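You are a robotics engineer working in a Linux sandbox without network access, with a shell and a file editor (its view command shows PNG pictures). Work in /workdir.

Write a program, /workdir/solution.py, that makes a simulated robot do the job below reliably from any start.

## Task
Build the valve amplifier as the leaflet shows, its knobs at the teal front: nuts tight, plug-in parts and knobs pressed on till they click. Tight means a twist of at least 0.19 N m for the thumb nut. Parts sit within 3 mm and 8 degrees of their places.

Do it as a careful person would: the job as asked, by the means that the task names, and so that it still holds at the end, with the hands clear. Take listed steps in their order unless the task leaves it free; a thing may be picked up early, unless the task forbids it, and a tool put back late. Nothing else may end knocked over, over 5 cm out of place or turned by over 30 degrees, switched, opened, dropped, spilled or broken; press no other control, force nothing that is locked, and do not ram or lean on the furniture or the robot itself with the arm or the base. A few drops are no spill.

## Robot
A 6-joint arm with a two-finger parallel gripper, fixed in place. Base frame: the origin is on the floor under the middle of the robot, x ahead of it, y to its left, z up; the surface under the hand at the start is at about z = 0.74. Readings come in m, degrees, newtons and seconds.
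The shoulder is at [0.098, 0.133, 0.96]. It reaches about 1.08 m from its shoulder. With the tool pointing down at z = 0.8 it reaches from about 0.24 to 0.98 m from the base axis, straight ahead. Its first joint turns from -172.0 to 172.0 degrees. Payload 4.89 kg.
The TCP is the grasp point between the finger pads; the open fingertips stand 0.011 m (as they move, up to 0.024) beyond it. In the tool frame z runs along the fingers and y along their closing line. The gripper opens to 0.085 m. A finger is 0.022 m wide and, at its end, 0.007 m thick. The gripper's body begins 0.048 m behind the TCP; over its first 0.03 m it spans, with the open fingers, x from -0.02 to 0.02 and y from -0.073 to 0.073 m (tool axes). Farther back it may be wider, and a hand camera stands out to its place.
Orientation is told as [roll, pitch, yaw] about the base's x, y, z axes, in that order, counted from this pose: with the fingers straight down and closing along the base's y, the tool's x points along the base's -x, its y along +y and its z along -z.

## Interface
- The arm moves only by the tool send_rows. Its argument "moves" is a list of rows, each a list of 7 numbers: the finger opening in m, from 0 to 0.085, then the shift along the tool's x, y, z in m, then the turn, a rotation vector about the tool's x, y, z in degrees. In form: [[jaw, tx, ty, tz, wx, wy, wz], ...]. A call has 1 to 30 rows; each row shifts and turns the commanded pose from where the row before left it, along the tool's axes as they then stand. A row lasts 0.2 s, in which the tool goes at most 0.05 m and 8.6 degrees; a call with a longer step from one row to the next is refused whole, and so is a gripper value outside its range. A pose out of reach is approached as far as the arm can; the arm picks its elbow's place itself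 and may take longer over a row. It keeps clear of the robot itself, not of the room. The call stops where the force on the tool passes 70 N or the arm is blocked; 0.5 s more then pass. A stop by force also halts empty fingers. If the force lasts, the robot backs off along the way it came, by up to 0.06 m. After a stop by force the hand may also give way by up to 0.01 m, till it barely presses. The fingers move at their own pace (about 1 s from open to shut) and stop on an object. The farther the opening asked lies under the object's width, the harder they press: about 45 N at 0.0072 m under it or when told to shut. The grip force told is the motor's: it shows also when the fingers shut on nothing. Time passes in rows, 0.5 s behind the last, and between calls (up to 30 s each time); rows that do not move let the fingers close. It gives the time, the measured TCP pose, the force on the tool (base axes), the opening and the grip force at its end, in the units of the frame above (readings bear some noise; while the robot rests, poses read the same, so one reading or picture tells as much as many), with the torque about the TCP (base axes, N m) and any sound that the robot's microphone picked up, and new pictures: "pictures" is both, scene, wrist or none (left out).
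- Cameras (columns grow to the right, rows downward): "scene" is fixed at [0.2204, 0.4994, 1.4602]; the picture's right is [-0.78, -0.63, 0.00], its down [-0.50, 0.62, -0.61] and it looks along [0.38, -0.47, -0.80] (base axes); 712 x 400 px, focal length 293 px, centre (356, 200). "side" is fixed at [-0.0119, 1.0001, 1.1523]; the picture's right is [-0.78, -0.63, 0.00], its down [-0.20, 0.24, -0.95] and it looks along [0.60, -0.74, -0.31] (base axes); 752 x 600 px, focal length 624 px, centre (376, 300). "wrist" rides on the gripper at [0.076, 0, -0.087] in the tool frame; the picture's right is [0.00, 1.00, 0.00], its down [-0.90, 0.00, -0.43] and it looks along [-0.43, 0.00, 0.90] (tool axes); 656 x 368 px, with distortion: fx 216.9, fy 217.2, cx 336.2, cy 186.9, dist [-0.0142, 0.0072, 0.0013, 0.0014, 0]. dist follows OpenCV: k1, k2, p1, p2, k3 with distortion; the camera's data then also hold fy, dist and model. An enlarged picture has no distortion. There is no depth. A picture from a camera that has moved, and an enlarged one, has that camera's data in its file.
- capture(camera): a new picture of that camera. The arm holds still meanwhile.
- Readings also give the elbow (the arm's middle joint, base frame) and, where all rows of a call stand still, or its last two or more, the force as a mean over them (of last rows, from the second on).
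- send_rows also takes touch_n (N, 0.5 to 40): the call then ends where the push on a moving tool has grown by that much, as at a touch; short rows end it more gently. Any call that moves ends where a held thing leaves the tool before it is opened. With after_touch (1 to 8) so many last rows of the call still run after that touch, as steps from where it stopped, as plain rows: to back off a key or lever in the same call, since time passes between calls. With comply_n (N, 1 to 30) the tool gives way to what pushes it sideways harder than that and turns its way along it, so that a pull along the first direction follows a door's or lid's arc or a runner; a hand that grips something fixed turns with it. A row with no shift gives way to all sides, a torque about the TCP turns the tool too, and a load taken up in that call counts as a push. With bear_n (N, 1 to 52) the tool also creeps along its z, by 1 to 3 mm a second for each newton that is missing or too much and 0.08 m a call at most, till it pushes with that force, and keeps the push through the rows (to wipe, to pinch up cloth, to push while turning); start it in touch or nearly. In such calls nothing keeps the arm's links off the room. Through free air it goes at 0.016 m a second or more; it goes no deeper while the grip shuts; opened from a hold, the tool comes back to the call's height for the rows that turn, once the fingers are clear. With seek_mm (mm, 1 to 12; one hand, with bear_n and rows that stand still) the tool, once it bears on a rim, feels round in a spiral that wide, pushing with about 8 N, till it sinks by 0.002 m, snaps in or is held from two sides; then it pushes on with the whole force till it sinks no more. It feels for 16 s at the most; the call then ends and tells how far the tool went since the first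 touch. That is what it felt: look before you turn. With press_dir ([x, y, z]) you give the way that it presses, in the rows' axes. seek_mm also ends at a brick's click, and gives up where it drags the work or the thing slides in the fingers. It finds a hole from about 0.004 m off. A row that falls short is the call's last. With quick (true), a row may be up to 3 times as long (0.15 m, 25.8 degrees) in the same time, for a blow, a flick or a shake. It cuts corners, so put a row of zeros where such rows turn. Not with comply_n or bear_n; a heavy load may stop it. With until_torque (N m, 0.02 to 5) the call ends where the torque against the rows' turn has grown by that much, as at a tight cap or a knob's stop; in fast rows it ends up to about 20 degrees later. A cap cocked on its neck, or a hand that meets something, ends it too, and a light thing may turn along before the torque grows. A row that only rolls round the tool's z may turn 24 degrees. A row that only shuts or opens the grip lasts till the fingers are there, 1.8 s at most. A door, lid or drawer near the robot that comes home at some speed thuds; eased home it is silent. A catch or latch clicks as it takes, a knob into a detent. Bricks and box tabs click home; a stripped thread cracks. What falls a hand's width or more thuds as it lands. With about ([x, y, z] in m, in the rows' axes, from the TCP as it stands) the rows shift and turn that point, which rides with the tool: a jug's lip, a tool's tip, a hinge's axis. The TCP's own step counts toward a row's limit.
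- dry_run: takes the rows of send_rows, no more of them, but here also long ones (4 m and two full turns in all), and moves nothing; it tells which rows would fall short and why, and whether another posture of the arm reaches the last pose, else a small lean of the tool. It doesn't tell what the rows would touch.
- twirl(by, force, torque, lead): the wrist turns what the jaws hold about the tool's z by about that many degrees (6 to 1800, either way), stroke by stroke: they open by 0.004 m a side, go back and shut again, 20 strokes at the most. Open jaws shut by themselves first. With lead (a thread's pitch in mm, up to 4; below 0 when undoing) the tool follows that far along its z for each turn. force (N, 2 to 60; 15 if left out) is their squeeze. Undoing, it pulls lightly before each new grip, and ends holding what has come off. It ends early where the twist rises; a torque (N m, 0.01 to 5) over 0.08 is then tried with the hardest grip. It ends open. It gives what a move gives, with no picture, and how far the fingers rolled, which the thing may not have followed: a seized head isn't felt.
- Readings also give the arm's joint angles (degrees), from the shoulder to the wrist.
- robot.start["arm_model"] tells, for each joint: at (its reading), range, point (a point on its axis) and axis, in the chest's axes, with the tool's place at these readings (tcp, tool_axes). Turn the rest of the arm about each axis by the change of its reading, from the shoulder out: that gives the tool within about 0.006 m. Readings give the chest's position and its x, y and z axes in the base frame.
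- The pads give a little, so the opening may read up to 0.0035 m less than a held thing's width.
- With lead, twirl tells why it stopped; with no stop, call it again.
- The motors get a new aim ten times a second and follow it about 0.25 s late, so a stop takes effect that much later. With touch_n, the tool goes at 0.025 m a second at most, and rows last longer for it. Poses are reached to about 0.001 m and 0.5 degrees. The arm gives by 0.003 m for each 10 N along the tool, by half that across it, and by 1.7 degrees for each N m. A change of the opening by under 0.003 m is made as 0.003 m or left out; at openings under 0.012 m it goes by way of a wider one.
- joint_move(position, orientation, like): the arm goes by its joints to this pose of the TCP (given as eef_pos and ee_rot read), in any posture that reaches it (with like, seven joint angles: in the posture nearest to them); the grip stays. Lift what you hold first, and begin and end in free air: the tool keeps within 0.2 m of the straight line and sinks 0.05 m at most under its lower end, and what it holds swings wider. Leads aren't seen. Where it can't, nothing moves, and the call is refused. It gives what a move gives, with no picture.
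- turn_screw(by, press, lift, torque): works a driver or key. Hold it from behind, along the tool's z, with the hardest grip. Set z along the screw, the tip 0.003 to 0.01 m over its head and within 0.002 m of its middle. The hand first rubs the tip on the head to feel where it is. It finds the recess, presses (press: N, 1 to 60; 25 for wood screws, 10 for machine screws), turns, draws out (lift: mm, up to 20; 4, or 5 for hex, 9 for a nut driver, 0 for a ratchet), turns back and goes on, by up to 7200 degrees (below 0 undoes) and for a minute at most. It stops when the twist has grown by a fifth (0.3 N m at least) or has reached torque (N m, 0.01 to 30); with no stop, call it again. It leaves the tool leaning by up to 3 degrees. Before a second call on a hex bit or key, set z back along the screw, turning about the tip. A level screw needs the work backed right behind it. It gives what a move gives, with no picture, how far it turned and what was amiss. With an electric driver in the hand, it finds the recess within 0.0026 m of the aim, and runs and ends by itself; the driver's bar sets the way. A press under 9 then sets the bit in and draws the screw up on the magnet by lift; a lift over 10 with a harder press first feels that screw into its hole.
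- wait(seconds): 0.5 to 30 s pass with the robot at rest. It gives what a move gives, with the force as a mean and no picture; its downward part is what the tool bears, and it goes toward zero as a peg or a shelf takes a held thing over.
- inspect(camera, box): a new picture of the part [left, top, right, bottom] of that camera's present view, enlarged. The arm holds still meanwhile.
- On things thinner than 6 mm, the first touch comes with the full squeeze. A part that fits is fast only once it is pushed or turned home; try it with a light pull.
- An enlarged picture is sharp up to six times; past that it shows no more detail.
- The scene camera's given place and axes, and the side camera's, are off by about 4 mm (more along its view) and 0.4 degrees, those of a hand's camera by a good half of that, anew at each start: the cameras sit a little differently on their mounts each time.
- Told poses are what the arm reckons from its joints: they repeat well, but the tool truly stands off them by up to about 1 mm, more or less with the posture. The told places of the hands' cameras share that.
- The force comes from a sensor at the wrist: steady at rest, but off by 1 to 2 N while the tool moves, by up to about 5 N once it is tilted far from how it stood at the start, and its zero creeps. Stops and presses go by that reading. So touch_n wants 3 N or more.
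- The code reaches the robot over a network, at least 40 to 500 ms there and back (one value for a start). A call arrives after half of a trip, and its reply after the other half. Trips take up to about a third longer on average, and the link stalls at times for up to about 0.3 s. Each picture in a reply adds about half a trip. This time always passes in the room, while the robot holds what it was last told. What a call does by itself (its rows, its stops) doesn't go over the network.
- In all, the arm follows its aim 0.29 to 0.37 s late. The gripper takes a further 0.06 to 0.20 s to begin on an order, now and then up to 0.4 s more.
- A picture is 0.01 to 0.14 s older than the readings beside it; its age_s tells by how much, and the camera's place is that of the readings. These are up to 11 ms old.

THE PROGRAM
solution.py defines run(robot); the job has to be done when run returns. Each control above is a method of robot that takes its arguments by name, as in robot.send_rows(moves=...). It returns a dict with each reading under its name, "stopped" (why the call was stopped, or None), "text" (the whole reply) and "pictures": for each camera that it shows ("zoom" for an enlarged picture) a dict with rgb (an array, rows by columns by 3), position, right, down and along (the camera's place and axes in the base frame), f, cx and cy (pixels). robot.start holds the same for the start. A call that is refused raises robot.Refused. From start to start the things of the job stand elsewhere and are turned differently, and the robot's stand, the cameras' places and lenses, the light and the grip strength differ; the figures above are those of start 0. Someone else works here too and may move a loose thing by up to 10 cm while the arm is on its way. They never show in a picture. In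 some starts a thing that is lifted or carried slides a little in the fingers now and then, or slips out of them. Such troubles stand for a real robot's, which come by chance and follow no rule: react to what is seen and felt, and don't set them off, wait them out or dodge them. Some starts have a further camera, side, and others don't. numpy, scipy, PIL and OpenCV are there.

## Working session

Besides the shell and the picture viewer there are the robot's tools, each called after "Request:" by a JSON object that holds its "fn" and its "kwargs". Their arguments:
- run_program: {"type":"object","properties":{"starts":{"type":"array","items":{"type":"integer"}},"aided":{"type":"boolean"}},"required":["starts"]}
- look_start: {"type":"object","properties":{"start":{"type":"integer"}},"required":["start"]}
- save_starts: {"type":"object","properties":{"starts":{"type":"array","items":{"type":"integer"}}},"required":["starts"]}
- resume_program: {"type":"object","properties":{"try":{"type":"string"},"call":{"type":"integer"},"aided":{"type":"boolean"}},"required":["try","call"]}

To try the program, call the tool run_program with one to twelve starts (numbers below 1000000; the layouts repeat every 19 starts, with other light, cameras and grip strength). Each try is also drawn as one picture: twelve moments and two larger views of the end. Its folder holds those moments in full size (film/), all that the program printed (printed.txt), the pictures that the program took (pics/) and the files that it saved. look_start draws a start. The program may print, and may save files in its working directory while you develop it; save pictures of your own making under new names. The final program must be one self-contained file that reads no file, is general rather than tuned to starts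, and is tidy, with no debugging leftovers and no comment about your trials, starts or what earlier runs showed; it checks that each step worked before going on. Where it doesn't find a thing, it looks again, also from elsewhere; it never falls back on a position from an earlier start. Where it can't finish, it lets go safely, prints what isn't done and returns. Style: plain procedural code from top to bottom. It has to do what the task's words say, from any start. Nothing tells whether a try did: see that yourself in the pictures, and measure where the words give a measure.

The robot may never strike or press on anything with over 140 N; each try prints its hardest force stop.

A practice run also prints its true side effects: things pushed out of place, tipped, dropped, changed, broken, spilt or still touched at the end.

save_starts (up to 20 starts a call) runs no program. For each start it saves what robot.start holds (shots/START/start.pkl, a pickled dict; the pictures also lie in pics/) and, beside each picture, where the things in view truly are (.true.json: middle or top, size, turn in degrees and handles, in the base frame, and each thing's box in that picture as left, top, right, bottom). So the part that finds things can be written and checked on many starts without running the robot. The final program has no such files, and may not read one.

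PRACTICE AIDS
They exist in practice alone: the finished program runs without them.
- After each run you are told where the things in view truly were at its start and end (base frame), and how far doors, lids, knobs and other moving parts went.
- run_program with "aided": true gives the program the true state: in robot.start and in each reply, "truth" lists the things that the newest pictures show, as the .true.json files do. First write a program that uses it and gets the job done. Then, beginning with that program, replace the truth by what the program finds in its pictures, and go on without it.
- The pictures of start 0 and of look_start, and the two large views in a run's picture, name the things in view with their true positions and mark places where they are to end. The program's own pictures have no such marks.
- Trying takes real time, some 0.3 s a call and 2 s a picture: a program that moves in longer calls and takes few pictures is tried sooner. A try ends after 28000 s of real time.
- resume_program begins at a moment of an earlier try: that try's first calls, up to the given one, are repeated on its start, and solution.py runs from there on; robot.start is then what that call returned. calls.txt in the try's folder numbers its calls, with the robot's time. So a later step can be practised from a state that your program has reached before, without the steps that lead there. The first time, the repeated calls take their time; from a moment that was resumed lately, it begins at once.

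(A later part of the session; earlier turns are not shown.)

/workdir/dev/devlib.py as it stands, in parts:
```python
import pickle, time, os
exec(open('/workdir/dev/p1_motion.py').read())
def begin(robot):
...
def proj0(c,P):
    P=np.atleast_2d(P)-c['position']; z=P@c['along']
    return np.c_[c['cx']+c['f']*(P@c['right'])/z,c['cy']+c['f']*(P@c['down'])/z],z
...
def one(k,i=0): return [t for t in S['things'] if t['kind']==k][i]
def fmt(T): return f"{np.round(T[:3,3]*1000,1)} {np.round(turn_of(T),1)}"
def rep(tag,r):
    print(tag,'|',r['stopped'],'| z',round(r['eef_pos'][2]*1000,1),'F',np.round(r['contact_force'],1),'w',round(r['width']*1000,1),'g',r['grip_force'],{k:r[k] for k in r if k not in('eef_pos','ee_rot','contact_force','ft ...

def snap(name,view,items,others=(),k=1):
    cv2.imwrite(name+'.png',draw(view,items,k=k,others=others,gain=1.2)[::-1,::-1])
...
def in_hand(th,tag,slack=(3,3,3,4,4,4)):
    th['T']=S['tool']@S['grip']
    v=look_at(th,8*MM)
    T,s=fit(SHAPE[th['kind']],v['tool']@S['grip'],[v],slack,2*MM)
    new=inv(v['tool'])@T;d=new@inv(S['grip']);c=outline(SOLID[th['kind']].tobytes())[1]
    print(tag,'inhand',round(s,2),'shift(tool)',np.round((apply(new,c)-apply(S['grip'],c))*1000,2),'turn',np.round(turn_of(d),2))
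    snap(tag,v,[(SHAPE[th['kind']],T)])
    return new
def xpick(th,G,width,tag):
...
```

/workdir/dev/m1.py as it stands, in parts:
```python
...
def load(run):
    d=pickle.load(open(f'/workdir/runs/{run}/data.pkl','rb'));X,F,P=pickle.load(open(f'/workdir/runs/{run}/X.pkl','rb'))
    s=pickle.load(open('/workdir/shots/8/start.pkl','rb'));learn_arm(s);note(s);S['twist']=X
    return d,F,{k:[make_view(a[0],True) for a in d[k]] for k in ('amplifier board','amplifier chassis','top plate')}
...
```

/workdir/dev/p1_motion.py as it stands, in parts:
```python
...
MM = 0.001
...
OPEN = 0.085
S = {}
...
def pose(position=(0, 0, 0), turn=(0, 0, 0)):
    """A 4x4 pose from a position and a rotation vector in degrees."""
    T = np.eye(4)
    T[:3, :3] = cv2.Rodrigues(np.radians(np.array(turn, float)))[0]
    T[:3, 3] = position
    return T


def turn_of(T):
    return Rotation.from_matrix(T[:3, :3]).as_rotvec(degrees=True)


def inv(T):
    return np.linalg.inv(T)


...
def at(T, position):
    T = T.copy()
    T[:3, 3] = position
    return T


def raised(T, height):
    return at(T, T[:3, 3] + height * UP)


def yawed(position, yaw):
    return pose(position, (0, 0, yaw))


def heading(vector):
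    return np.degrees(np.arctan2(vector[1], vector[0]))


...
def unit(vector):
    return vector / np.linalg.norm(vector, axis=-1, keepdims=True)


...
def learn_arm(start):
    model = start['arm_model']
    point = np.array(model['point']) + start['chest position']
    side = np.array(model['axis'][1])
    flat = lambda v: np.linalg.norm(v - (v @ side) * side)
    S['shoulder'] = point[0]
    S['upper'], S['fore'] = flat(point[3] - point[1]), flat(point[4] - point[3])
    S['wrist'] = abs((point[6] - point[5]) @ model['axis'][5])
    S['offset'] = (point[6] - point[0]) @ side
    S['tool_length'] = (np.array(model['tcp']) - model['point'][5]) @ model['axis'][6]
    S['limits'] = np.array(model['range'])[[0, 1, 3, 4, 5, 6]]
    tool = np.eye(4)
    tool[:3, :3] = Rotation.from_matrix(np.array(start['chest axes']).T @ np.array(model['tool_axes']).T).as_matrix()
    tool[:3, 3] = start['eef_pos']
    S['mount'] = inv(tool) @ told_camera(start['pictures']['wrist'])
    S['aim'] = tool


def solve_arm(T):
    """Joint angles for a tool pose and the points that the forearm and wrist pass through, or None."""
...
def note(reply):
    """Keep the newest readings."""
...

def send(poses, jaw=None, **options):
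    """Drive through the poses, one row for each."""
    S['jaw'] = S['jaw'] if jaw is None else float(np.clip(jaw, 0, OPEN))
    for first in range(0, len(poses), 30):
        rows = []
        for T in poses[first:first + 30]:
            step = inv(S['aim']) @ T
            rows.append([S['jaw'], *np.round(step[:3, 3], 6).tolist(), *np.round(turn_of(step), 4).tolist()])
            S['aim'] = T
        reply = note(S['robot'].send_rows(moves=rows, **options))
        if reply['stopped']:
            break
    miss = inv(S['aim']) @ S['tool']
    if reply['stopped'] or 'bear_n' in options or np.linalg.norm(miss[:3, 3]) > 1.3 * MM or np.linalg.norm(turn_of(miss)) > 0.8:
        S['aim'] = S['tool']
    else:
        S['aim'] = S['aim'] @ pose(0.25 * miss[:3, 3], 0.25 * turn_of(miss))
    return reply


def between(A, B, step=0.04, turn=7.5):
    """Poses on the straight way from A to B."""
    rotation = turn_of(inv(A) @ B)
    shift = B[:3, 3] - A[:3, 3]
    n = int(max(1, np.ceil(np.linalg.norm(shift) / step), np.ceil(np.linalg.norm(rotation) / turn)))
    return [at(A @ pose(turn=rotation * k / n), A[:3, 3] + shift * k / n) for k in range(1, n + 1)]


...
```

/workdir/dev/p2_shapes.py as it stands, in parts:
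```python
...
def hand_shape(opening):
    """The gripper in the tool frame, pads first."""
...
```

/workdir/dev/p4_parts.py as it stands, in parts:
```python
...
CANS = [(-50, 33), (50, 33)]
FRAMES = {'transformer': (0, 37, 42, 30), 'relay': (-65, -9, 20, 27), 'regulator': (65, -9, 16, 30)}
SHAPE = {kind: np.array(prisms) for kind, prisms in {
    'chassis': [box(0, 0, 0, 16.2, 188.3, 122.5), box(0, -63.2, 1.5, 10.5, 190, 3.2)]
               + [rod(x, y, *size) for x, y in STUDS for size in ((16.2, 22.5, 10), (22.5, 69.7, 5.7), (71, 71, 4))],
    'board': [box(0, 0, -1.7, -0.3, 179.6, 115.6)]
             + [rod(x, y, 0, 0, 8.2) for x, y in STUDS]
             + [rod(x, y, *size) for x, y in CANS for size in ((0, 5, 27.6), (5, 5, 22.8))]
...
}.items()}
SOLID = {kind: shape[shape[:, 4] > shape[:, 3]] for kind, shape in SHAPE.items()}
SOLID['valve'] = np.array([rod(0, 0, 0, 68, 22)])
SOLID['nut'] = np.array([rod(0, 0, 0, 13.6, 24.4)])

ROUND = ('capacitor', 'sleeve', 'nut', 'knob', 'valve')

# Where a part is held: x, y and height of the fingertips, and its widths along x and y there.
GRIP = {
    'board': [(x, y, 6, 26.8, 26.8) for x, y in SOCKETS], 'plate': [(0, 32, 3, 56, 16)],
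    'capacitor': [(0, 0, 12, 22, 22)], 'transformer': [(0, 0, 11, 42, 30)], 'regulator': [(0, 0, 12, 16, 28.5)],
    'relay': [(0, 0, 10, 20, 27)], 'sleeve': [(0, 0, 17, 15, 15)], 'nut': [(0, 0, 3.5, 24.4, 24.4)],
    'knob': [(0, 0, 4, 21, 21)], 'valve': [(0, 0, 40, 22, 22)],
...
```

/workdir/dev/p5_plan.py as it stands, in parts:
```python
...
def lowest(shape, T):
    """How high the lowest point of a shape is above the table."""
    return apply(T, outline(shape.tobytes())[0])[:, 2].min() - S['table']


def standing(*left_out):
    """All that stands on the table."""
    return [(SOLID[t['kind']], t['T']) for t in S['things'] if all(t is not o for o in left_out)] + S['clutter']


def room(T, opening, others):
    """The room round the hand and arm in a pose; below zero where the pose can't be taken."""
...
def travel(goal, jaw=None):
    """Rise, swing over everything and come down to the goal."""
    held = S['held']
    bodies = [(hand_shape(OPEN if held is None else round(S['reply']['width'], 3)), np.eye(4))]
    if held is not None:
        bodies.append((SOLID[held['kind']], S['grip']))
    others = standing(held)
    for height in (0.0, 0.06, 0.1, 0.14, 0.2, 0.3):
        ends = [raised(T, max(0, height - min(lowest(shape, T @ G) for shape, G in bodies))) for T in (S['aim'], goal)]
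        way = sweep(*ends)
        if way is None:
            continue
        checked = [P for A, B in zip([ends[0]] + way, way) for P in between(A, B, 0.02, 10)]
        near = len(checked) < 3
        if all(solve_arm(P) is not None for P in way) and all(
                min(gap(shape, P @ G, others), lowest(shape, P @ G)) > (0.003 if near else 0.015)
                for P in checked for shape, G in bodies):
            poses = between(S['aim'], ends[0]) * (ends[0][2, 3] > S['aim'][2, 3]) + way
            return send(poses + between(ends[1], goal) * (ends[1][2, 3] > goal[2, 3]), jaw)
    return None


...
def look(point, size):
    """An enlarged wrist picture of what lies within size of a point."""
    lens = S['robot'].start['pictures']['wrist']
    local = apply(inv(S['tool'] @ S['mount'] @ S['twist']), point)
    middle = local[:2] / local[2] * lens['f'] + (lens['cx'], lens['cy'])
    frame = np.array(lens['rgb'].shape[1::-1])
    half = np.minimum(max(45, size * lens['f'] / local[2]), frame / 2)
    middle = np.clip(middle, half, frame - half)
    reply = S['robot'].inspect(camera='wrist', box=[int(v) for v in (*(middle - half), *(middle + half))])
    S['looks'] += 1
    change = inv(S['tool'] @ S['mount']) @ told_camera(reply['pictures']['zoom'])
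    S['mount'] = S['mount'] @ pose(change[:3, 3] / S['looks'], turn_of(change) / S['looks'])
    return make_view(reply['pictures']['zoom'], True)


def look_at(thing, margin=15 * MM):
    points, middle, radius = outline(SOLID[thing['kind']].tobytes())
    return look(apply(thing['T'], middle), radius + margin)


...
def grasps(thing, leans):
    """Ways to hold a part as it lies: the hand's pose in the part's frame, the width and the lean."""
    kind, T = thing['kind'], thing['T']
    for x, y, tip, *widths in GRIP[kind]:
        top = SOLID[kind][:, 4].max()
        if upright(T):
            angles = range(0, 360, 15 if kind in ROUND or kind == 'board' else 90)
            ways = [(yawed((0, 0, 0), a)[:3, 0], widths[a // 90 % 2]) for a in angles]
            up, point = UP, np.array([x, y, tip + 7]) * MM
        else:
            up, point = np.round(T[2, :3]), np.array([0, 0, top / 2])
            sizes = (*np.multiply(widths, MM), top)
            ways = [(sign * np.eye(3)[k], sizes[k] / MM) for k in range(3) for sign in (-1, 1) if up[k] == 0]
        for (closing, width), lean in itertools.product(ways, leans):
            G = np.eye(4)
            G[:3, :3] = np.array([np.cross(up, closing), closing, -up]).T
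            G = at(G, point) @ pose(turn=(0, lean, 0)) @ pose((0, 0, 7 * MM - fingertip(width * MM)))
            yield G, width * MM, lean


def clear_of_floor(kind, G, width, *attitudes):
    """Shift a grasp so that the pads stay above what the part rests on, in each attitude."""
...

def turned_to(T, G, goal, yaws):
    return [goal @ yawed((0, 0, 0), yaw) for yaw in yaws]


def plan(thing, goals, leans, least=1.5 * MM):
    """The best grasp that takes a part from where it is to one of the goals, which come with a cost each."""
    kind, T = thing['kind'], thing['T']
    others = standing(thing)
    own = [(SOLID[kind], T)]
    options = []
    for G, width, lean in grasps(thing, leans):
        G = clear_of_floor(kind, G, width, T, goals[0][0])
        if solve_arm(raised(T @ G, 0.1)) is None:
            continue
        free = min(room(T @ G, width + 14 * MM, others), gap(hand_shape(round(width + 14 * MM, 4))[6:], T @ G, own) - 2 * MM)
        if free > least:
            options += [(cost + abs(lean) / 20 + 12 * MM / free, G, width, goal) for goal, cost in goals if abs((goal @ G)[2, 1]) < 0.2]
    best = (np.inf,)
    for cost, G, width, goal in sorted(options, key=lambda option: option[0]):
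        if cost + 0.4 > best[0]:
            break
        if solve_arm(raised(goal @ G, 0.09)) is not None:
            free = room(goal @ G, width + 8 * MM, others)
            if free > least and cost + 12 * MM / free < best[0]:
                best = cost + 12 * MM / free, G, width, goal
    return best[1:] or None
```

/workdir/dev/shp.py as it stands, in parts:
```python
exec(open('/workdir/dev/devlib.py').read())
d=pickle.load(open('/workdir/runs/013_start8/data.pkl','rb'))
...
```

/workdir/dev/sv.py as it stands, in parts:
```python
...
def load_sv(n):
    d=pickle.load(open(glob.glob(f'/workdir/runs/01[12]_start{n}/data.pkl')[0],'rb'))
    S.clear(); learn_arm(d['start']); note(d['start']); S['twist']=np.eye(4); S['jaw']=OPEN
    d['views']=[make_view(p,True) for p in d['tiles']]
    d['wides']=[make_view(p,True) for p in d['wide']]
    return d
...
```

Request:
{"fn": "run_program", "kwargs": {"starts": [8], "aided": true}}

```text
start 8: the program crashed; ended at 0 s after 0 calls; force stops 0; side effects: none; picture: runs/014_start8/film.png
truly, at the start (base frame, m): amplifier chassis middle [0.556, 0.29, 0.776], turned -90.0 degrees; amplifier board middle [0.722, 0.46, 0.78], turned -85.0 degrees; top plate middle [0.735, 0.254, 0.764], turned -90.0 degrees; spacer sleeve middle [0.649, 0.319, 0.757], turned 2.0 degrees; spacer sleeve middle [0.511, 0.167, 0.757], turned -176.0 degrees; spacer sleeve middle [0.451, 0.364, 0.757], turned -145.0 degrees; spacer sleeve middle [0.458, 0.193, 0.757], turned -23.0 degrees; transformer middle [0.58, 0.532, 0.754], turned -85.0 degrees; speaker relay middle [0.329, 0.439, 0.75], turned -174.0 degrees; finned regulator middle [0.496, 0.62, 0.748], turned -142.0 degrees; can capacitor middle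 [0.643, 0.616, 0.751], turned 54.0 degrees; can capacitor middle [0.427, 0.421, 0.751], turned -41.0 degrees; radio valve middle [0.692, 0.069, 0.779], turned -95.0 degrees; radio valve middle [0.687, 0.016, 0.779], turned -95.0 degrees; control knob middle [0.607, 0.427, 0.748], turned -88.0 degrees; control knob middle [0.552, 0.468, 0.748], turned -69.0 degrees
truly, at the end (base frame, m): amplifier chassis middle [0.556, 0.29, 0.776], turned -90.0 degrees; amplifier board middle [0.722, 0.46, 0.78], turned -85.0 degrees; top plate middle [0.735, 0.254, 0.764], turned -90.0 degrees; spacer sleeve middle [0.649, 0.319, 0.757], turned 2.0 degrees; spacer sleeve middle [0.511, 0.167, 0.757], turned -176.0 degrees; spacer sleeve middle [0.451, 0.364, 0.757], turned -145.0 degrees; spacer sleeve middle [0.458, 0.193, 0.757], turned -23.0 degrees; transformer middle [0.58, 0.532, 0.754], turned -85.0 degrees; speaker relay middle [0.329, 0.439, 0.75], turned -174.0 degrees; finned regulator middle [0.496, 0.62, 0.748], turned -142.0 degrees; can capacitor middle [0.643, 0.616, 0.751], turned 54.0 degrees; can capacitor middle [0.427, 0.421, 0.751], turned -41.0 degrees; radio valve middle [0.692, 0.069, 0.779], turned -95.0 degrees; radio valve middle [0.687, 0.016, 0.779], turned -95.0 degrees; control knob middle [0.607, 0.427, 0.748], turned -88.0 degrees; control knob middle [0.552, 0.468, 0.748], turned -69.0 degrees
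Traceback (most recent call last):
  File "solution.py", line 5, in run
    calib(b)
    ~~~~~^^^
  File "<string>", line 93, in calib
  File "<string>", line 64, in travel
TypeError: can't multiply sequence by non-int of type 'numpy.bool'
```

```bash
cd /workdir; python3 - <<'E'
s=open('dev/p5_plan.py').read()
s=s.replace('''            poses = between(S['aim'], ends[0]) * (ends[0][2, 3] > S['aim'][2, 3]) + way
            return send(poses + between(ends[1], goal) * (ends[1][2, 3] > goal[2, 3]), jaw)
''','''            return send(between(S['aim'], ends[0]) + way + between(ends[1], goal), jaw)
''')
open('dev/p5_plan.py','w').write(s)
E
cat > dev/mock.py <<'E'
# thin kinematic mock: only for catching crashes
import sys,pickle,numpy as np,os,cv2
from scipy.spatial.transform import Rotation as Rt
n=int(sys.argv[1]) if len(sys.argv)>1 else 8
import glob
d=pickle.load(open(glob.glob(f'/workdir/runs/01[12]_start{n}/data.pkl')[0],'rb'))
D=np.diag([-1.,1,-1])
class R:
    class Refused(Exception): pass
    start=d['start']
    def __init__(s):
        s.T=np.eye(4);s.T[:3,:3]=Rt.from_euler('xyz',s.start['ee_rot'],degrees=True).as_matrix()@D;s.T[:3,3]=s.start['eef_pos'];s.w=.085
        p=s.start['pictures']['wrist'];C=np.eye(4);C[:3,:3]=np.array([p['right'],p['down'],p['along']]).T;C[:3,3]=p['position'];s.M=np.linalg.inv(s.T)@C
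    def rep(s,**k): return dict(eef_pos=s.T[:3,3].tolist(),ee_rot=Rt.from_matrix(s.T[:3,:3]@D).as_euler('xyz',degrees=True).tolist(),contact_force=[0,0,0],ft_torque=[0,0,0],width=s.w,grip_force=0,stopped=None,text='',clock=0,**k)
    def send_rows(s,moves,**k):
        assert 1<=len(moves)<=30
        for m in moves:
            assert np.linalg.norm(m[1:4])<=.05 and np.linalg.norm(m[4:])<=8.6,m
            X=np.eye(4);X[:3,:3]=Rt.from_rotvec(m[4:],degrees=True).as_matrix();X[:3,3]=m[1:4];s.T=s.T@X;s.w=max(m[0],.02)
        return s.rep()
    def twirl(s,**k): return s.rep()
    def wait(s,**k): return s.rep()
    def inspect(s,camera,box):
        C=s.T@s.M;k=368/(box[3]-box[1]);p=s.start['pictures']['wrist']
        return {'pictures':{'zoom':dict(rgb=np.full((368,int(k*(box[2]-box[0])),3),100,np.uint8),position=C[:3,3],right=C[:3,0],down=C[:3,1],along=C[:3,2],f=p['f']*k,cx=(p['cx']-box[0])*k,cy=(p['cy']-box[1])*k)}}
os.makedirs('/tmp/mock',exist_ok=True);os.chdir('/tmp/mock')
g={};exec(open('/workdir/solution.py').read(),g);g['run'](R())
E
python3 dev/mock.py 8 2>&1 | tail -5 | cut -c1-200
```

```text
at [-0.  -0.  20.5] [-0.  0.  0.]
open | None | z 790.9 F [0 0 0] w 36.8 g 0 
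board 4.6824317e-10 [-0.  -0.  20.5] [-0.  0.  0.]
calib 0.0 [0. 0. 0.] [-0.  0. -0.] [557.5 290.  760.9] [  0.   0. -90.]
board [-0.  -0.  20.5] [-0.  0.  0.]
```

Request:
{"fn": "run_program", "kwargs": {"starts": [8], "aided": true}}

```text
start 8: the program ran to its end; ended at 67 s after 41 calls; force stops 0; side effects: none; picture: runs/015_start8/film.png
truly, at the start (base frame, m): amplifier chassis middle [0.556, 0.29, 0.776], turned -90.0 degrees; amplifier board middle [0.722, 0.46, 0.78], turned -85.0 degrees; top plate middle [0.735, 0.254, 0.764], turned -90.0 degrees; spacer sleeve middle [0.649, 0.319, 0.757], turned 2.0 degrees; spacer sleeve middle [0.511, 0.167, 0.757], turned -176.0 degrees; spacer sleeve middle [0.451, 0.364, 0.757], turned -145.0 degrees; spacer sleeve middle [0.458, 0.193, 0.757], turned -23.0 degrees; transformer middle [0.58, 0.532, 0.754], turned -85.0 degrees; speaker relay middle [0.329, 0.439, 0.75], turned -174.0 degrees; finned regulator middle [0.496, 0.62, 0.748], turned -142.0 degrees; can capacitor middle [0.643, 0.616, 0.751], turned 54.0 degrees; can capacitor middle [0.427, 0.421, 0.751], turned -41.0 degrees; radio valve middle [0.692, 0.069, 0.779], turned -95.0 degrees; radio valve middle [0.687, 0.016, 0.779], turned -95.0 degrees; control knob middle [0.607, 0.427, 0.748], turned -88.0 degrees; control knob middle [0.552, 0.468, 0.748], turned -69.0 degrees
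truly, at the end (base frame, m): amplifier chassis middle [0.556, 0.29, 0.776], turned -90.0 degrees; amplifier board middle [0.559, 0.291, 0.789], turned -90.0 degrees; top plate middle [0.735, 0.254, 0.764], turned -90.0 degrees; spacer sleeve middle [0.649, 0.319, 0.757], turned 2.0 degrees; spacer sleeve middle [0.511, 0.167, 0.757], turned -176.0 degrees; spacer sleeve middle [0.451, 0.364, 0.757], turned -145.0 degrees; spacer sleeve middle [0.458, 0.193, 0.757], turned -23.0 degrees; transformer middle [0.58, 0.532, 0.754], turned -85.0 degrees; speaker relay middle [0.329, 0.439, 0.75], turned -174.0 degrees; finned regulator middle [0.496, 0.62, 0.748], turned -142.0 degrees; can capacitor middle [0.643, 0.616, 0.751], turned 54.0 degrees; can capacitor middle [0.427, 0.421, 0.751], turned -41.0 degrees; radio valve middle [0.692, 0.069, 0.779], turned -95.0 degrees; radio valve middle [0.687, 0.016, 0.779], turned -95.0 degrees; control knob middle [0.607, 0.427, 0.748], turned -88.0 degrees; control knob middle [0.552, 0.468, 0.748], turned -69.0 degrees
no view 0
calib 0.91 [ 0.18 -0.74 -1.43] [ 0.02  0.31 -0.05] [722.4 459.6 756.3] [  0.    0.  -85.2]
chassis 0.8994854 [558.7 290.3 740.4] [  0.  -0. -90.]
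b prefit 0.9 [0.  0.1 0. ]
shut | None | z 786.4 F [-0.1  0.   0.1] w 26.9 g 38.0 {'mean force': [0.01, 0.11, 0.08], "joints allow a turn about the tool's z of": [150.0, -190.0]}
b_0 inhand 0.91 shift(tool) [ 0.15  0.43 -0.17] turn [-0.06  0.06 -0.12]
lift | None | z 826.3 F [-0.1  0.4 -1.6] w 26.9 g 37.9 {"joints allow a turn about the tool's z of": [150.0, -190.0]}
b_1 inhand 0.92 shift(tool) [ 0.12  0.46 -0.17] turn [-0.01  0.02 -0.09]
b_2 inhand 0.92 shift(tool) [-0.06  0.    0.06] turn [-0.06  0.03 -0.02]
err [-0.6 -0.4  0.2] [ 0.3  0.  -0.2]
down | stopped in row 2: the force on the tool changed by as much as was asked; the commanded pose now lies on the row's line, as far along as the tool got | z 795.4 F [-0.3  0.2  0.6] w 26.9 g 37.8 {"joints allow a turn about the tool's z of": [150.0, -190.0], 'stopped in row 2': "the force on the tool changed by as much as was asked; the commanded pose now lies on the row's line, as far along as the tool got"}
at [-0.3  0.3 24.8] [ 0.4  0.1 -0.1]
b_3 inhand 0.91 shift(tool) [-0.15 -0.01 -0.21] turn [-0.04  0.3  -0.23]
at [-0.3  0.3 25. ] [0.1 0.1 0.1]
open | None | z 795.5 F [ 0.  -0.2  0.1] w 37.2 g 0.0 {'mean force': [-0.12, -0.18, 0.14], "joints allow a turn about the tool's z of": [150.0, -190.0]}
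board 0.90200543 [-0.2  0.2 25.3] [-0.  -0.1  0. ]
calib 0.92 [ 1.05 -0.6  -1.6 ] [0.04 0.06 0.3 ] [559.1 290.7 765.7] [  0.1   0.1 -90.3]
board [-0.4  0.4 25.3] [-0.   0.1 -0.4]
```

```bash
cd /workdir; python3 - <<'E'
s=open('dev/p1_motion.py').read()
a=s.index("def send(");b=s.index("def between(")
s=s[:a]+'''def send(poses, jaw=None, **options):
    """Drive through the poses, one row for each, and keep track of the commanded pose."""
    S['jaw'] = S['jaw'] if jaw is None else float(np.clip(jaw, 0, OPEN))
    way = [S['aim']] + poses
    steps = [inv(A) @ B for A, B in zip(way, poses)]
    rows = [[S['jaw'], *np.round(step[:3, 3], 6).tolist(), *np.round(turn_of(step), 4).tolist()] for step in steps]
    for first in range(0, len(rows), 30):
        reply = note(S['robot'].send_rows(moves=rows[first:first + 30], **options))
        if reply['stopped']:
            break
    aim = way[-1]
    if reply['stopped'] or 'bear_n' in options:
        along = unit(way[-1][:3, 3] - way[0][:3, 3] + 1e-9 * aim[:3, 2])
        aim = at(aim, aim[:3, 3] + along * (along @ (S['tool'] - aim)[:3, 3]))
    miss = inv(aim) @ S['tool']
    if np.linalg.norm(miss[:3, 3]) > 1.3 * MM or np.linalg.norm(turn_of(miss)) > 0.8:
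        S['aim'] = S['tool']
    else:
        S['aim'] = aim @ pose(0.25 * miss[:3, 3], 0.25 * turn_of(miss))
    return reply


'''+s[b:]
open('dev/p1_motion.py','w').write(s)
s=open('dev/devlib.py').read()
s=s.replace("'truth','clock')}","'truth','clock','mean force') and not k.startswith(('joints allow','stopped in'))}").replace("print(tag,'|',r['stopped'],","print(tag,'|',str(r['stopped']).replace('the force on the tool changed by as much as was asked; the commanded pose now lies on the row\\'s line, as far along as the tool got','touch'),")
s+='''
def restore(robot,run):
    S.update(pickle.load(open(f'/workdir/runs/{run}/S.pkl','rb')));S['robot']=robot
    S['reply']=robot.start;note(robot.start)
    if 'lens' not in S: S['lens']=pickle.load(open('/workdir/shots/'+str(int(run.split('start')[1])%19)+'/start.pkl','rb'))['pictures']['wrist']
def store(): pickle.dump({k:S[k] for k in S if k not in('robot','reply')},open('S.pkl','wb'))
def where(ref): return fmt(inv(ref)@S['tool']@S['grip'])
'''
open('dev/devlib.py','w').write(s)
s=open('dev/p5_plan.py').read()
s=s.replace("lens = S['robot'].start['pictures']['wrist']","lens = S['lens']")
open('dev/p5_plan.py','w').write(s)
s=open('dev/p1_motion.py').read()
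s=s.replace("    S['aim'] = tool\n","    S['aim'], S['lens'] = tool, start['pictures']['wrist']\n")
open('dev/p1_motion.py','w').write(s)
E
cat > solution.py <<'E'
exec(open('/workdir/dev/devlib.py').read())
def run(robot):
    restore(robot,'015_start8')
    b,c,t=one('board'),one('chassis'),one('transformer')
    goal=b['T']@pose((0,.037,0))
    G,w,_=plan(t,[(goal,0)],(0,));print(fmt(G),w)
    xpick(t,G,w,'t')
    S['grip']=in_hand(t,'t_1',(2,2,2,2,2,2))
    travel(raised(goal,.04)@inv(S['grip']))
    v=look_at(b);t['T']=S['tool']@S['grip'];T,s=fit(SHAPE['board'],b['T'],[v],(3,3,0,0,0,2),others=standing(b));print('board',s,fmt(inv(b['T'])@T));b['T']=T
    snap('b',v,[(SHAPE['board'],T)],standing(b))
    goal=b['T']@pose((0,.037,0))
    S['grip']=in_hand(t,'t_2',(2,2,2,2,2,2))
    send(between(S['aim'],raised(goal,.008)@inv(S['grip'])));print(where(goal))
    r=send(between(S['aim'],raised(goal,-.003)@inv(S['grip']),.002),touch_n=5);rep('down',r);print(where(goal))
    r=send([S['aim']]*5,bear_n=10);rep('bear10',r);print(where(goal));print(r['text'][:900])
    r=send([S['aim']]*5,bear_n=20);rep('bear20',r);print(where(goal))
    r=send([S['aim']]*5,bear_n=35);rep('bear35',r);print(where(goal))
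    S['grip']=in_hand(t,'t_3',(2,2,2,2,2,2));print(where(goal))
    r=send([S['aim']]*3,bear_n=2);rep('bear2',r);print(where(goal))
    t['T']=S['tool']@S['grip']
    rep('open',send([S['aim']],w+.01));S['held']=None
    send(between(S['aim'],raised(S['aim'],.08),.02))
    send([S['aim']],OPEN)
    v=look_at(t);t['T'],s=fit(SHAPE['transformer'],t['T'],[v],(2,2,3,2,2,2),others=standing(t));print('seated',s,fmt(inv(goal)@t['T']));snap('t_4',v,[(SHAPE['transformer'],t['T'])],standing(t))
    store()
E
python3 dev/mock.py 8 2>&1 | tail -3 | cut -c1-200; tail -2 runs/015_start8/calls.txt | cut -c1-150
```

```text
[ 0. -0. -3.] [-0.  0. -0.]
open | None | z 796.1 F [0 0 0] w 52.0 g 0 
seated 4.4038698e-10 [ 0. -0. -3.] [-0.  0. -0.]
40 67.1 s send_rows
41 67.2 s inspect
```

Request:
{"fn": "resume_program", "kwargs": {"try": "015_start8", "call": 41}}

```text
start 8: the program ran to its end; ended at 98 s after 22 calls; force stops 0; side effects: none; picture: runs/016_start8/film.png
truly, at the start (base frame, m): amplifier chassis middle [0.556, 0.29, 0.776], turned -90.0 degrees; amplifier board middle [0.722, 0.46, 0.78], turned -85.0 degrees; top plate middle [0.735, 0.254, 0.764], turned -90.0 degrees; spacer sleeve middle [0.649, 0.319, 0.757], turned 2.0 degrees; spacer sleeve middle [0.511, 0.167, 0.757], turned -176.0 degrees; spacer sleeve middle [0.451, 0.364, 0.757], turned -145.0 degrees; spacer sleeve middle [0.458, 0.193, 0.757], turned -23.0 degrees; transformer middle [0.58, 0.532, 0.754], turned -85.0 degrees; speaker relay middle [0.329, 0.439, 0.75], turned -174.0 degrees; finned regulator middle [0.496, 0.62, 0.748], turned -142.0 degrees; can capacitor middle [0.643, 0.616, 0.751], turned 54.0 degrees; can capacitor middle [0.427, 0.421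, 0.751], turned -41.0 degrees; radio valve middle [0.692, 0.069, 0.779], turned -95.0 degrees; radio valve middle [0.687, 0.016, 0.779], turned -95.0 degrees; control knob middle [0.607, 0.427, 0.748], turned -88.0 degrees; control knob middle [0.552, 0.468, 0.748], turned -69.0 degrees
truly, at the end (base frame, m): amplifier chassis middle [0.557, 0.29, 0.776], turned -90.0 degrees; amplifier board middle [0.559, 0.291, 0.789], turned -90.0 degrees; top plate middle [0.735, 0.254, 0.764], turned -90.0 degrees; spacer sleeve middle [0.649, 0.319, 0.757], turned 2.0 degrees; spacer sleeve middle [0.511, 0.167, 0.757], turned -176.0 degrees; spacer sleeve middle [0.451, 0.364, 0.757], turned -145.0 degrees; spacer sleeve middle [0.458, 0.193, 0.757], turned -23.0 degrees; transformer middle [0.596, 0.291, 0.779], turned -90.0 degrees; speaker relay middle [0.329, 0.439, 0.75], turned -174.0 degrees; finned regulator middle [0.496, 0.62, 0.748], turned -142.0 degrees; can capacitor middle [0.643, 0.616, 0.751], turned 54.0 degrees; can capacitor middle [0.427, 0.421, 0.751], turned -41.0 degrees; radio valve middle [0.692, 0.069, 0.779], turned -95.0 degrees; radio valve middle [0.687, 0.016, 0.779], turned -95.0 degrees; control knob middle [0.607, 0.427, 0.748], turned -88.0 degrees; control knob middle [0.552, 0.468, 0.748], turned -69.0 degrees
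[ 0.   0.  33.4] [ 127.3 -127.3   -0. ] 0.042
t prefit 0.87 [ 0.3 -0.2 -0. ]
shut | None | z 774.2 F [-0.5 -0.1  0.2] w 42.0 g 37.1 
t_0 inhand 0.91 shift(tool) [ 0.   -0.32  0.91] turn [ 0.27 -0.03  0.05]
lift | None | z 813.8 F [-0.2  0.1 -1.9] w 42.0 g 37.4 
t_1 inhand 0.91 shift(tool) [-0.01 -0.2   0.92] turn [-0.21 -0.02 -0.11]
board 0.928052 [-0.1 -0.1 -0. ] [-0. -0.  0.]
t_2 inhand 0.88 shift(tool) [0.29 0.03 1.61] turn [ 0.07 -0.14 -0.12]
[-0.4 -0.4  8.1] [-0.   0.1  0. ]
down | stopped in row 6: touch | z 802.7 F [0.1 0.2 0.4] w 42.0 g 36.9 
[-0.5  0.2  0.8] [-0.   0.1  0. ]
bear10 | None | z 802.6 F [-0.2 -0.5  7. ] w 42.0 g 36.9 
[-0.5  0.5  0.7] [0.2 0.1 0. ]
clock: 88.7
eef_pos: [0.5965, 0.2908, 0.8026]
ee_rot: [0.0, -0.3, -0.4]
contact_force: [-0.2, -0.5, 7.0]
mean force: [-1.26, -0.35, 7.04]
ft_torque: [0.0, -0.04, 0.0]
width: 0.042
grip_force: 36.9
joint angles: [15.8, 31.1, 0.0, 104.4, 135.8, 90.0, 16.2]
elbow: [0.2699, 0.067, 1.3238]
joints allow a turn about the tool's z of: [150.0, -190.0]
chest position: [-0.0001, -0.0002, 0.96]
chest axes: [[1.0, 0.0, 0.0001], [0.0, 1.0, 0.0001], [-0.0001, -0.0001, 1.0]]
bear20 | None | z 802.4 F [-2.  -0.9 17.6] w 42.0 g 37.6 
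[-0.5  0.5  0.5] [0.2 0.1 0.1]
bear35 | None | z 801.5 F [-9.4 -2.7 34.8] w 42.0 g 37.1 {'heard': 'snap'}
[-0.3  0.2 -0.4] [0.1 0.1 0.1]
t_3 inhand 0.86 shift(tool) [ 0.45 -0.02 -0.19] turn [0.2  0.94 0.2 ]
[-0.2 -0.5 -0.3] [-0.9 -0.2 -0.1]
bear2 | None | z 801.5 F [-1.1  0.   2.8] w 42.0 g 37.9 
[-0.1 -0.5 -0.3] [-0.9 -0.2 -0.1]
open | None | z 800.4 F [-0.3  0.1  0. ] w 52.3 g 0.0 
seated 0.87710714 [-0.3 -0.7  0.7] [-1.5 -0.1 -0.2]
```

```bash
cd /workdir
python3 - <<'E'
s=open('dev/p5_plan.py').read()
a=s.index("def turned_to");b=s.index("def plan(")
s=s[:a]+s[b:]
s=s.replace("options += [(cost + abs(lean) / 20 + 12 * MM / free, G, width, goal) for goal, cost in goals if abs((goal @ G)[2, 1]) < 0.2]",
"""options += [(cost + 12 * MM / free + 8 * (2 + (T @ G)[2, 2] + (goal @ G)[2, 2]), G, width, goal)
                        for goal, cost in goals if abs((goal @ G)[2, 1]) < 0.2 and (goal @ G)[2, 2] < -0.5]""")
s=s.replace("for G, width, lean in grasps(","for G, width in grasps(").replace("yield G, width * MM, lean","yield G, width * MM").replace("the part's frame, the width and the lean.","the part's frame and the width.")
open('dev/p5_plan.py','w').write(s)
s=open('dev/devlib.py').read()
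s+='''
def tool_slack(th):
    R=np.abs(S['grip'][:3,:3].T)
    return np.r_[R@(2,.7,2),R@(.7,3,.7)]
def xrelease(th,w):
    th['T']=S['tool']@S['grip']
    send([S['aim']],w+.01);S['held']=None
    send(between(S['aim'],raised(S['aim'],.06),.02))
def xstand(th,spot,tag):
    goals=[(yawed((*spot,S['table']),a),0) for a in range(0,360,20)]
    t=time.time();G,w,goal=plan(th,goals,(-55,-45,-35,35,45,55));print(tag,fmt(G),w,fmt(goal),round(time.time()-t,1))
    xpick(th,G,w,tag)
    if travel(raised(goal,.02)@inv(S['grip'])) is None: print('NO WAY')
    S['grip']=in_hand(th,tag+'_1',tool_slack(th))
    send(between(S['aim'],raised(goal,.006)@inv(S['grip'])))
    r=send(between(S['aim'],raised(goal,-.004)@inv(S['grip']),.002),touch_n=4);rep('set',r);print(where(goal))
    xrelease(th,w)
    th['T']=yawed((*th['T'][:2,3],S['table']),heading(th['T'][:3,0]))
def xplug(th,ref,local,tag,yaws=(0,),hover=.04,forces=(20,35)):
    G,w,goal=plan(th,[(ref['T']@local@yawed((0,0,0),a),0) for a in yaws],(0,));print(tag,fmt(G),w)
    if th['kind'] in ROUND:
        a=heading(G[:3,1])-90;th['T']=th['T']@yawed((0,0,0),a);goal=goal@yawed((0,0,0),a);G=yawed((0,0,0),-a)@G
    local=inv(ref['T'])@goal
    xpick(th,G,w,tag)
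    if travel(raised(goal,hover)@inv(S['grip'])) is None: print('NO WAY')
    v=look_at(ref);th['T']=S['tool']@S['grip'];T,s=fit(SHAPE[ref['kind']],ref['T'],[v],(3,3,0,0,0,2),others=standing(ref));print('ref',round(s,2),fmt(inv(ref['T'])@T));ref['T']=T
    snap(tag+'_r',v,[(SHAPE[ref['kind']],T)],standing(ref))
    goal=ref['T']@local
    S['grip']=in_hand(th,tag+'_2',tool_slack(th))
    send(between(S['aim'],raised(goal,hover-.005)@inv(S['grip'])));print(where(goal))
    r=send(between(S['aim'],raised(goal,-.003)@inv(S['grip']),.002),touch_n=5);rep('down',r);print(where(goal))
    for f in forces:
        r=send([S['aim']]*5,bear_n=f);rep(f'bear{f}',r);print(where(goal))
        if r.get('heard'): break
    if forces: r=send([S['aim']]*3,bear_n=2)
    return w,goal
'''
open('dev/devlib.py','w').write(s)
E
cat > solution.py <<'E'
exec(open('/workdir/dev/devlib.py').read())
def run(robot):
    restore(robot,'016_start8')
    for p in ((.641,.144),(.6125,.093),(.5615,.078),(.451,.080)): S['things'].append({'kind':'nut','T':yawed((*p,S['table']),0)})
    S['things'].append({'kind':'knob','T':yawed((.3965,.3767,S['table']),0)})
    S['things'].append({'kind':'holder','T':yawed((.6897,.0424,S['table']),-95.3)})
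    b=one('board')
    for i in (0,1):
        c=one('capacitor',i)
        xstand(c,(.40,.56),f's{i}')
        w,goal=xplug(c,b,pose((CANS[i][0]*MM,.033,0)),f'c{i}',range(0,360,15),.03,(10,20,35));xrelease(c,w)
    for k in ('regulator','relay'):
        c=one(k)
        xstand(c,(.40,.56),'s'+k)
        w,goal=xplug(c,b,pose((FRAMES[k][0]*MM,-.009,0)),k,(0,),.03,(10,20,35));xrelease(c,w)
    store()
E
python3 dev/mock.py 8 2>&1 | grep -E "^(s0|s1|c0|c1|sre|re[gl]|NO|Trace|.*Error)" | grep -v -E "inhand|prefit" | cut -c1-200; tail -1 runs/016_start8/calls.txt
```

```text
s0 [-16.4   0.   27.4] [166.3   0.   68.9] 0.022 [400.  560.  740.4] [0. 0. 0.] 0.2
c0 [ 0.   0.  36.2] [178.5 -23.5   0. ] 0.022
s1 [-16.4   0.   27.4] [166.3   0.   68.9] 0.022 [400.  560.  740.4] [0. 0. 0.] 0.2
c1 [ 0.   0.  36.2] [  90.  -155.9   -0. ] 0.022
Traceback (most recent call last):
TypeError: cannot unpack non-iterable NoneType object
63 97.8 s inspect
```

```bash
cd /workdir; python3 - <<'E'
exec(open('/workdir/dev/devlib.py').read())
S.update(pickle.load(open('runs/016_start8/S.pkl','rb')))
th=one('regulator');T=th['T'];goal=yawed((.4,.56,.7404),0);others=standing(th)
for G,w in grasps(th,(-55,-45,-35,35,45,55)):
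    if abs(G[2,1])>.2 or G[2,2]>-.5: continue
    G=clear_of_floor('regulator',G,w,T,goal);h=hand_shape(round(w+.014,4))
    print(fmt(G),solve_arm(raised(T@G,.1)) is not None,solve_arm(T@G) is not None,[round(x*1000,1) for x in (room(T@G,w+.014,others),lowest(h[2:],T@G),gap(h[6:],T@G,[(SOLID['regulator'],T)]))],np.round((T@G)[:3,2],2),np.round((T@G)[:3,0],2))
print(T[:3,3],T[:3,2])
E
```

```text
[-17.5   0.   28.3] [171.7   0.   54.1] False False [-1000.0, np.float64(-9.1), np.float64(22.0)] [-0.65 -0.5  -0.57] [ 0.45  0.35 -0.82]
[-19.4   0.   27.1] [166.3   0.   68.9] False False [-1000.0, np.float64(10.2), np.float64(23.8)] [-0.56 -0.44 -0.71] [ 0.56  0.44 -0.71]
[-20.6   0.   25.2] [159.7   0.   83.1] False False [-1000.0, np.float64(10.6), np.float64(25.2)] [-0.45 -0.35 -0.82] [ 0.65  0.5  -0.57]
[-20.6   0.   25.2] [  0. 125.   0.] False False [-1000.0, np.float64(10.6), np.float64(25.2)] [-0.45 -0.35 -0.82] [-0.65 -0.5   0.57]
[-19.4   0.   27.1] [  0. 135.   0.] False False [-1000.0, np.float64(10.2), np.float64(23.8)] [-0.56 -0.44 -0.71] [-0.56 -0.44  0.71]
[-17.5   0.   28.3] [  0. 145.   0.] False False [-1000.0, np.float64(9.6), np.float64(22.0)] [-0.65 -0.5  -0.57] [-0.45 -0.35  0.82]
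[0.485 0.611 0.748] [0.788 0.616 0.   ]
```

```bash
cd /workdir; python3 - <<'E'
s=open('dev/p4_parts.py').read()
a=s.index("SOLID = {");b=s.index("ROUND =")
s=s[:a]+'''SOLID = {kind: shape[shape[:, 4] > shape[:, 3]] for kind, shape in SHAPE.items()}
SOLID.update({kind: np.array([prism]) for kind, prism in {
    'capacitor': rod(0, 0, 0, 28.5, 22), 'transformer': box(0, 0, 0, 28, 42, 30), 'regulator': box(0, 0, 0, 29, 16, 30),
    'relay': box(0, 0, 0, 26, 20, 27), 'sleeve': rod(0, 0, 0, 34, 15), 'nut': rod(0, 0, 0, 13.6, 24.4),
    'knob': rod(0, 0, 0, 16.5, 21), 'valve': rod(0, 0, 0, 68, 22)}.items()})

'''+s[b:]
open('dev/p4_parts.py','w').write(s)
s=open('dev/devlib.py').read()
s=s.replace("    t=time.time();G,w,goal=plan(th,goals,(-55,-45,-35,35,45,55));","""    if plan(th,goals,(-55,-45,-35,35,45,55)) is None:
        T=th['T'];T=yawed((0,0,0),heading(spot)+180-heading(T[:3,2]))@T
        G,w,goal=plan(th,[(at(T,(*spot,th['T'][2,3])),0)],(0,15,-15))
        xpick(th,G,w,tag+'m');travel(raised(goal,.01)@inv(S['grip']))
        r=send(between(S['aim'],raised(goal,-.004)@inv(S['grip']),.002),touch_n=4);rep('set',r);xrelease(th,w);th['T']=goal
    t=time.time();G,w,goal=plan(th,goals,(-55,-45,-35,35,45,55));""")
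open('dev/devlib.py','w').write(s)
E
python3 dev/mock.py 8 2>&1 | grep -E "^(s0|s1|c0|c1|sre|re[gl]|NO|Trace|.*Error)" | grep -v -E "inhand|prefit" | cut -c1-200
```

```text
s0 [-16.4   0.   27.4] [166.3   0.   68.9] 0.022 [400.  560.  740.4] [0. 0. 0.] 0.1
c0 [ 0.   0.  36.2] [178.5 -23.5   0. ] 0.022
s1 [-16.4   0.   27.4] [166.3   0.   68.9] 0.022 [400.  560.  740.4] [0. 0. 0.] 0.2
c1 [ 0.   0.  36.2] [173.9 -46.6   0. ] 0.022
sregulator [-20.3   0.   25.2] [159.7   0.   83.1] 0.0285 [400.  560.  740.4] [0. 0. 0.] 0.1
Traceback (most recent call last):
TypeError: cannot unpack non-iterable NoneType object
```

```bash
cd /workdir; python3 - <<'E'
exec(open('/workdir/dev/devlib.py').read())
S.update(pickle.load(open('runs/016_start8/S.pkl','rb')))
b=one('board')
for i in (0,1): one('capacitor',i)['T']=b['T']@pose((CANS[i][0]*MM,.033,0))
for k in ('regulator','relay'):
  th=one(k);th['T']=T=yawed((.4,.56,.7404),0);goal=b['T']@pose((FRAMES[k][0]*MM,-.009,0));others=standing(th)
  for G,w in grasps(th,(0,)):
    h=hand_shape(round(w+.008,4))
    print(fmt(G),w,[round(x*1000,1) for x in (room(T@G,w+.014,others),room(goal@G,w+.008,others),gap(h[:6],goal@G,others),gap(h[6:],goal@G,others))],[(i,round(gap(h[i:i+1],goal@G,others)*1000,1)) for i in range(len(h)) if gap(h[i:i+1],goal@G,others)<.006])
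E
```

```text
[ 0.   0.  36.4] [127.3 127.3   0. ] 0.016 [np.float64(16.7), np.float64(0.6), np.float64(0.6), np.float64(13.2)] [(2, np.float64(0.6))]
[ 0.   0.  35.8] [  0. 180.   0.] 0.0285 [np.float64(17.5), np.float64(1.3), np.float64(1.3), np.float64(6.3)] [(3, np.float64(1.3)), (4, np.float64(2.9))]
[ 0.   0.  36.4] [ 127.3 -127.3   -0. ] 0.016 [np.float64(16.7), np.float64(0.6), np.float64(0.6), np.float64(13.2)] [(3, np.float64(0.6))]
[ 0.   0.  35.8] [180.  -0.   0.] 0.0285 [np.float64(17.5), np.float64(1.3), np.float64(1.3), np.float64(6.3)] [(2, np.float64(1.3)), (5, np.float64(2.9))]
[ 0.   0.  34.3] [127.3 127.3   0. ] 0.02 [np.float64(9.0), np.float64(-1.4), np.float64(-1.4), np.float64(13.0)] [(0, np.float64(5.6)), (1, np.float64(5.6)), (3, np.float64(-1.4))]
[ 0.   0.  33.9] [  0. 180.   0.] 0.027 [np.float64(5.5), np.float64(0.4), np.float64(1.6), np.float64(4.4)] [(0, np.float64(5.8)), (1, np.float64(5.8)), (3, np.float64(1.9)), (4, np.float64(1.6)), (6, np.float64(4.4)), (7, np.float64(4.9))]
[ 0.   0.  34.3] [ 127.3 -127.3   -0. ] 0.02 [np.float64(9.0), np.float64(-1.4), np.float64(-1.4), np.float64(13.0)] [(0, np.float64(5.6)), (1, np.float64(5.6)), (2, np.float64(-1.4))]
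[ 0.   0.  33.9] [180.  -0.   0.] 0.027 [np.float64(5.5), np.float64(0.4), np.float64(1.6), np.float64(4.4)] [(0, np.float64(5.8)), (1, np.float64(5.8)), (2, np.float64(1.9)), (5, np.float64(1.6)), (6, np.float64(4.9)), (7, np.float64(4.4))]
```

```bash
cd /workdir; python3 - <<'E'
s=open('dev/p4_parts.py').read()
s=s.replace("'regulator': [(0, 0, 12, 16, 28.5)]","'regulator': [(0, 0, 15, 16, 28.5)]").replace("'relay': [(0, 0, 10, 20, 27)]","'relay': [(0, 0, 13, 20, 27)]")
open('dev/p4_parts.py','w').write(s)
s=open('dev/p5_plan.py').read()
s=s.replace("free = room(goal @ G, width + 8 * MM, others)","free = room(goal @ G, width + 4 * MM, others)")
open('dev/p5_plan.py','w').write(s)
s=open('dev/devlib.py').read()
s=s.replace("def xrelease(th,w):","def xrelease(th,w,by=.006):").replace("    send([S['aim']],w+.01);S['held']=None","    send([S['aim']],w+by);S['held']=None")
s=s.replace("    xrelease(th,w)\n    th['T']=yawed","    xrelease(th,w,.016)\n    th['T']=yawed")
open('dev/devlib.py','w').write(s)
E
python3 dev/mock.py 8 2>&1 | grep -E "^(s0|s1|c0|c1|sre|re[gl]|NO|Trace|.*Error)" | grep -v -E "inhand|prefit" | cut -c1-200
```

```text
s0 [-16.4   0.   27.4] [166.3   0.   68.9] 0.022 [400.  560.  740.4] [0. 0. 0.] 0.1
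c0 [ 0.   0.  36.2] [127.3 127.3   0. ] 0.022
s1 [-16.4   0.   27.4] [166.3   0.   68.9] 0.022 [400.  560.  740.4] [0. 0. 0.] 0.2
c1 [ 0.   0.  36.2] [127.3 127.3   0. ] 0.022
sregulator [-20.3   0.   25.2] [159.7   0.   83.1] 0.0285 [400.  560.  740.4] [0. 0. 0.] 0.1
regulator [ 0.   0.  38.8] [  0. 180.   0.] 0.0285
srelay [-17.2   0.   27.2] [166.3   0.   68.9] 0.027 [400.  560.  740.4] [0. 0. 0.] 0.2
relay [ 0.   0.  36.9] [  0. 180.   0.] 0.027
```

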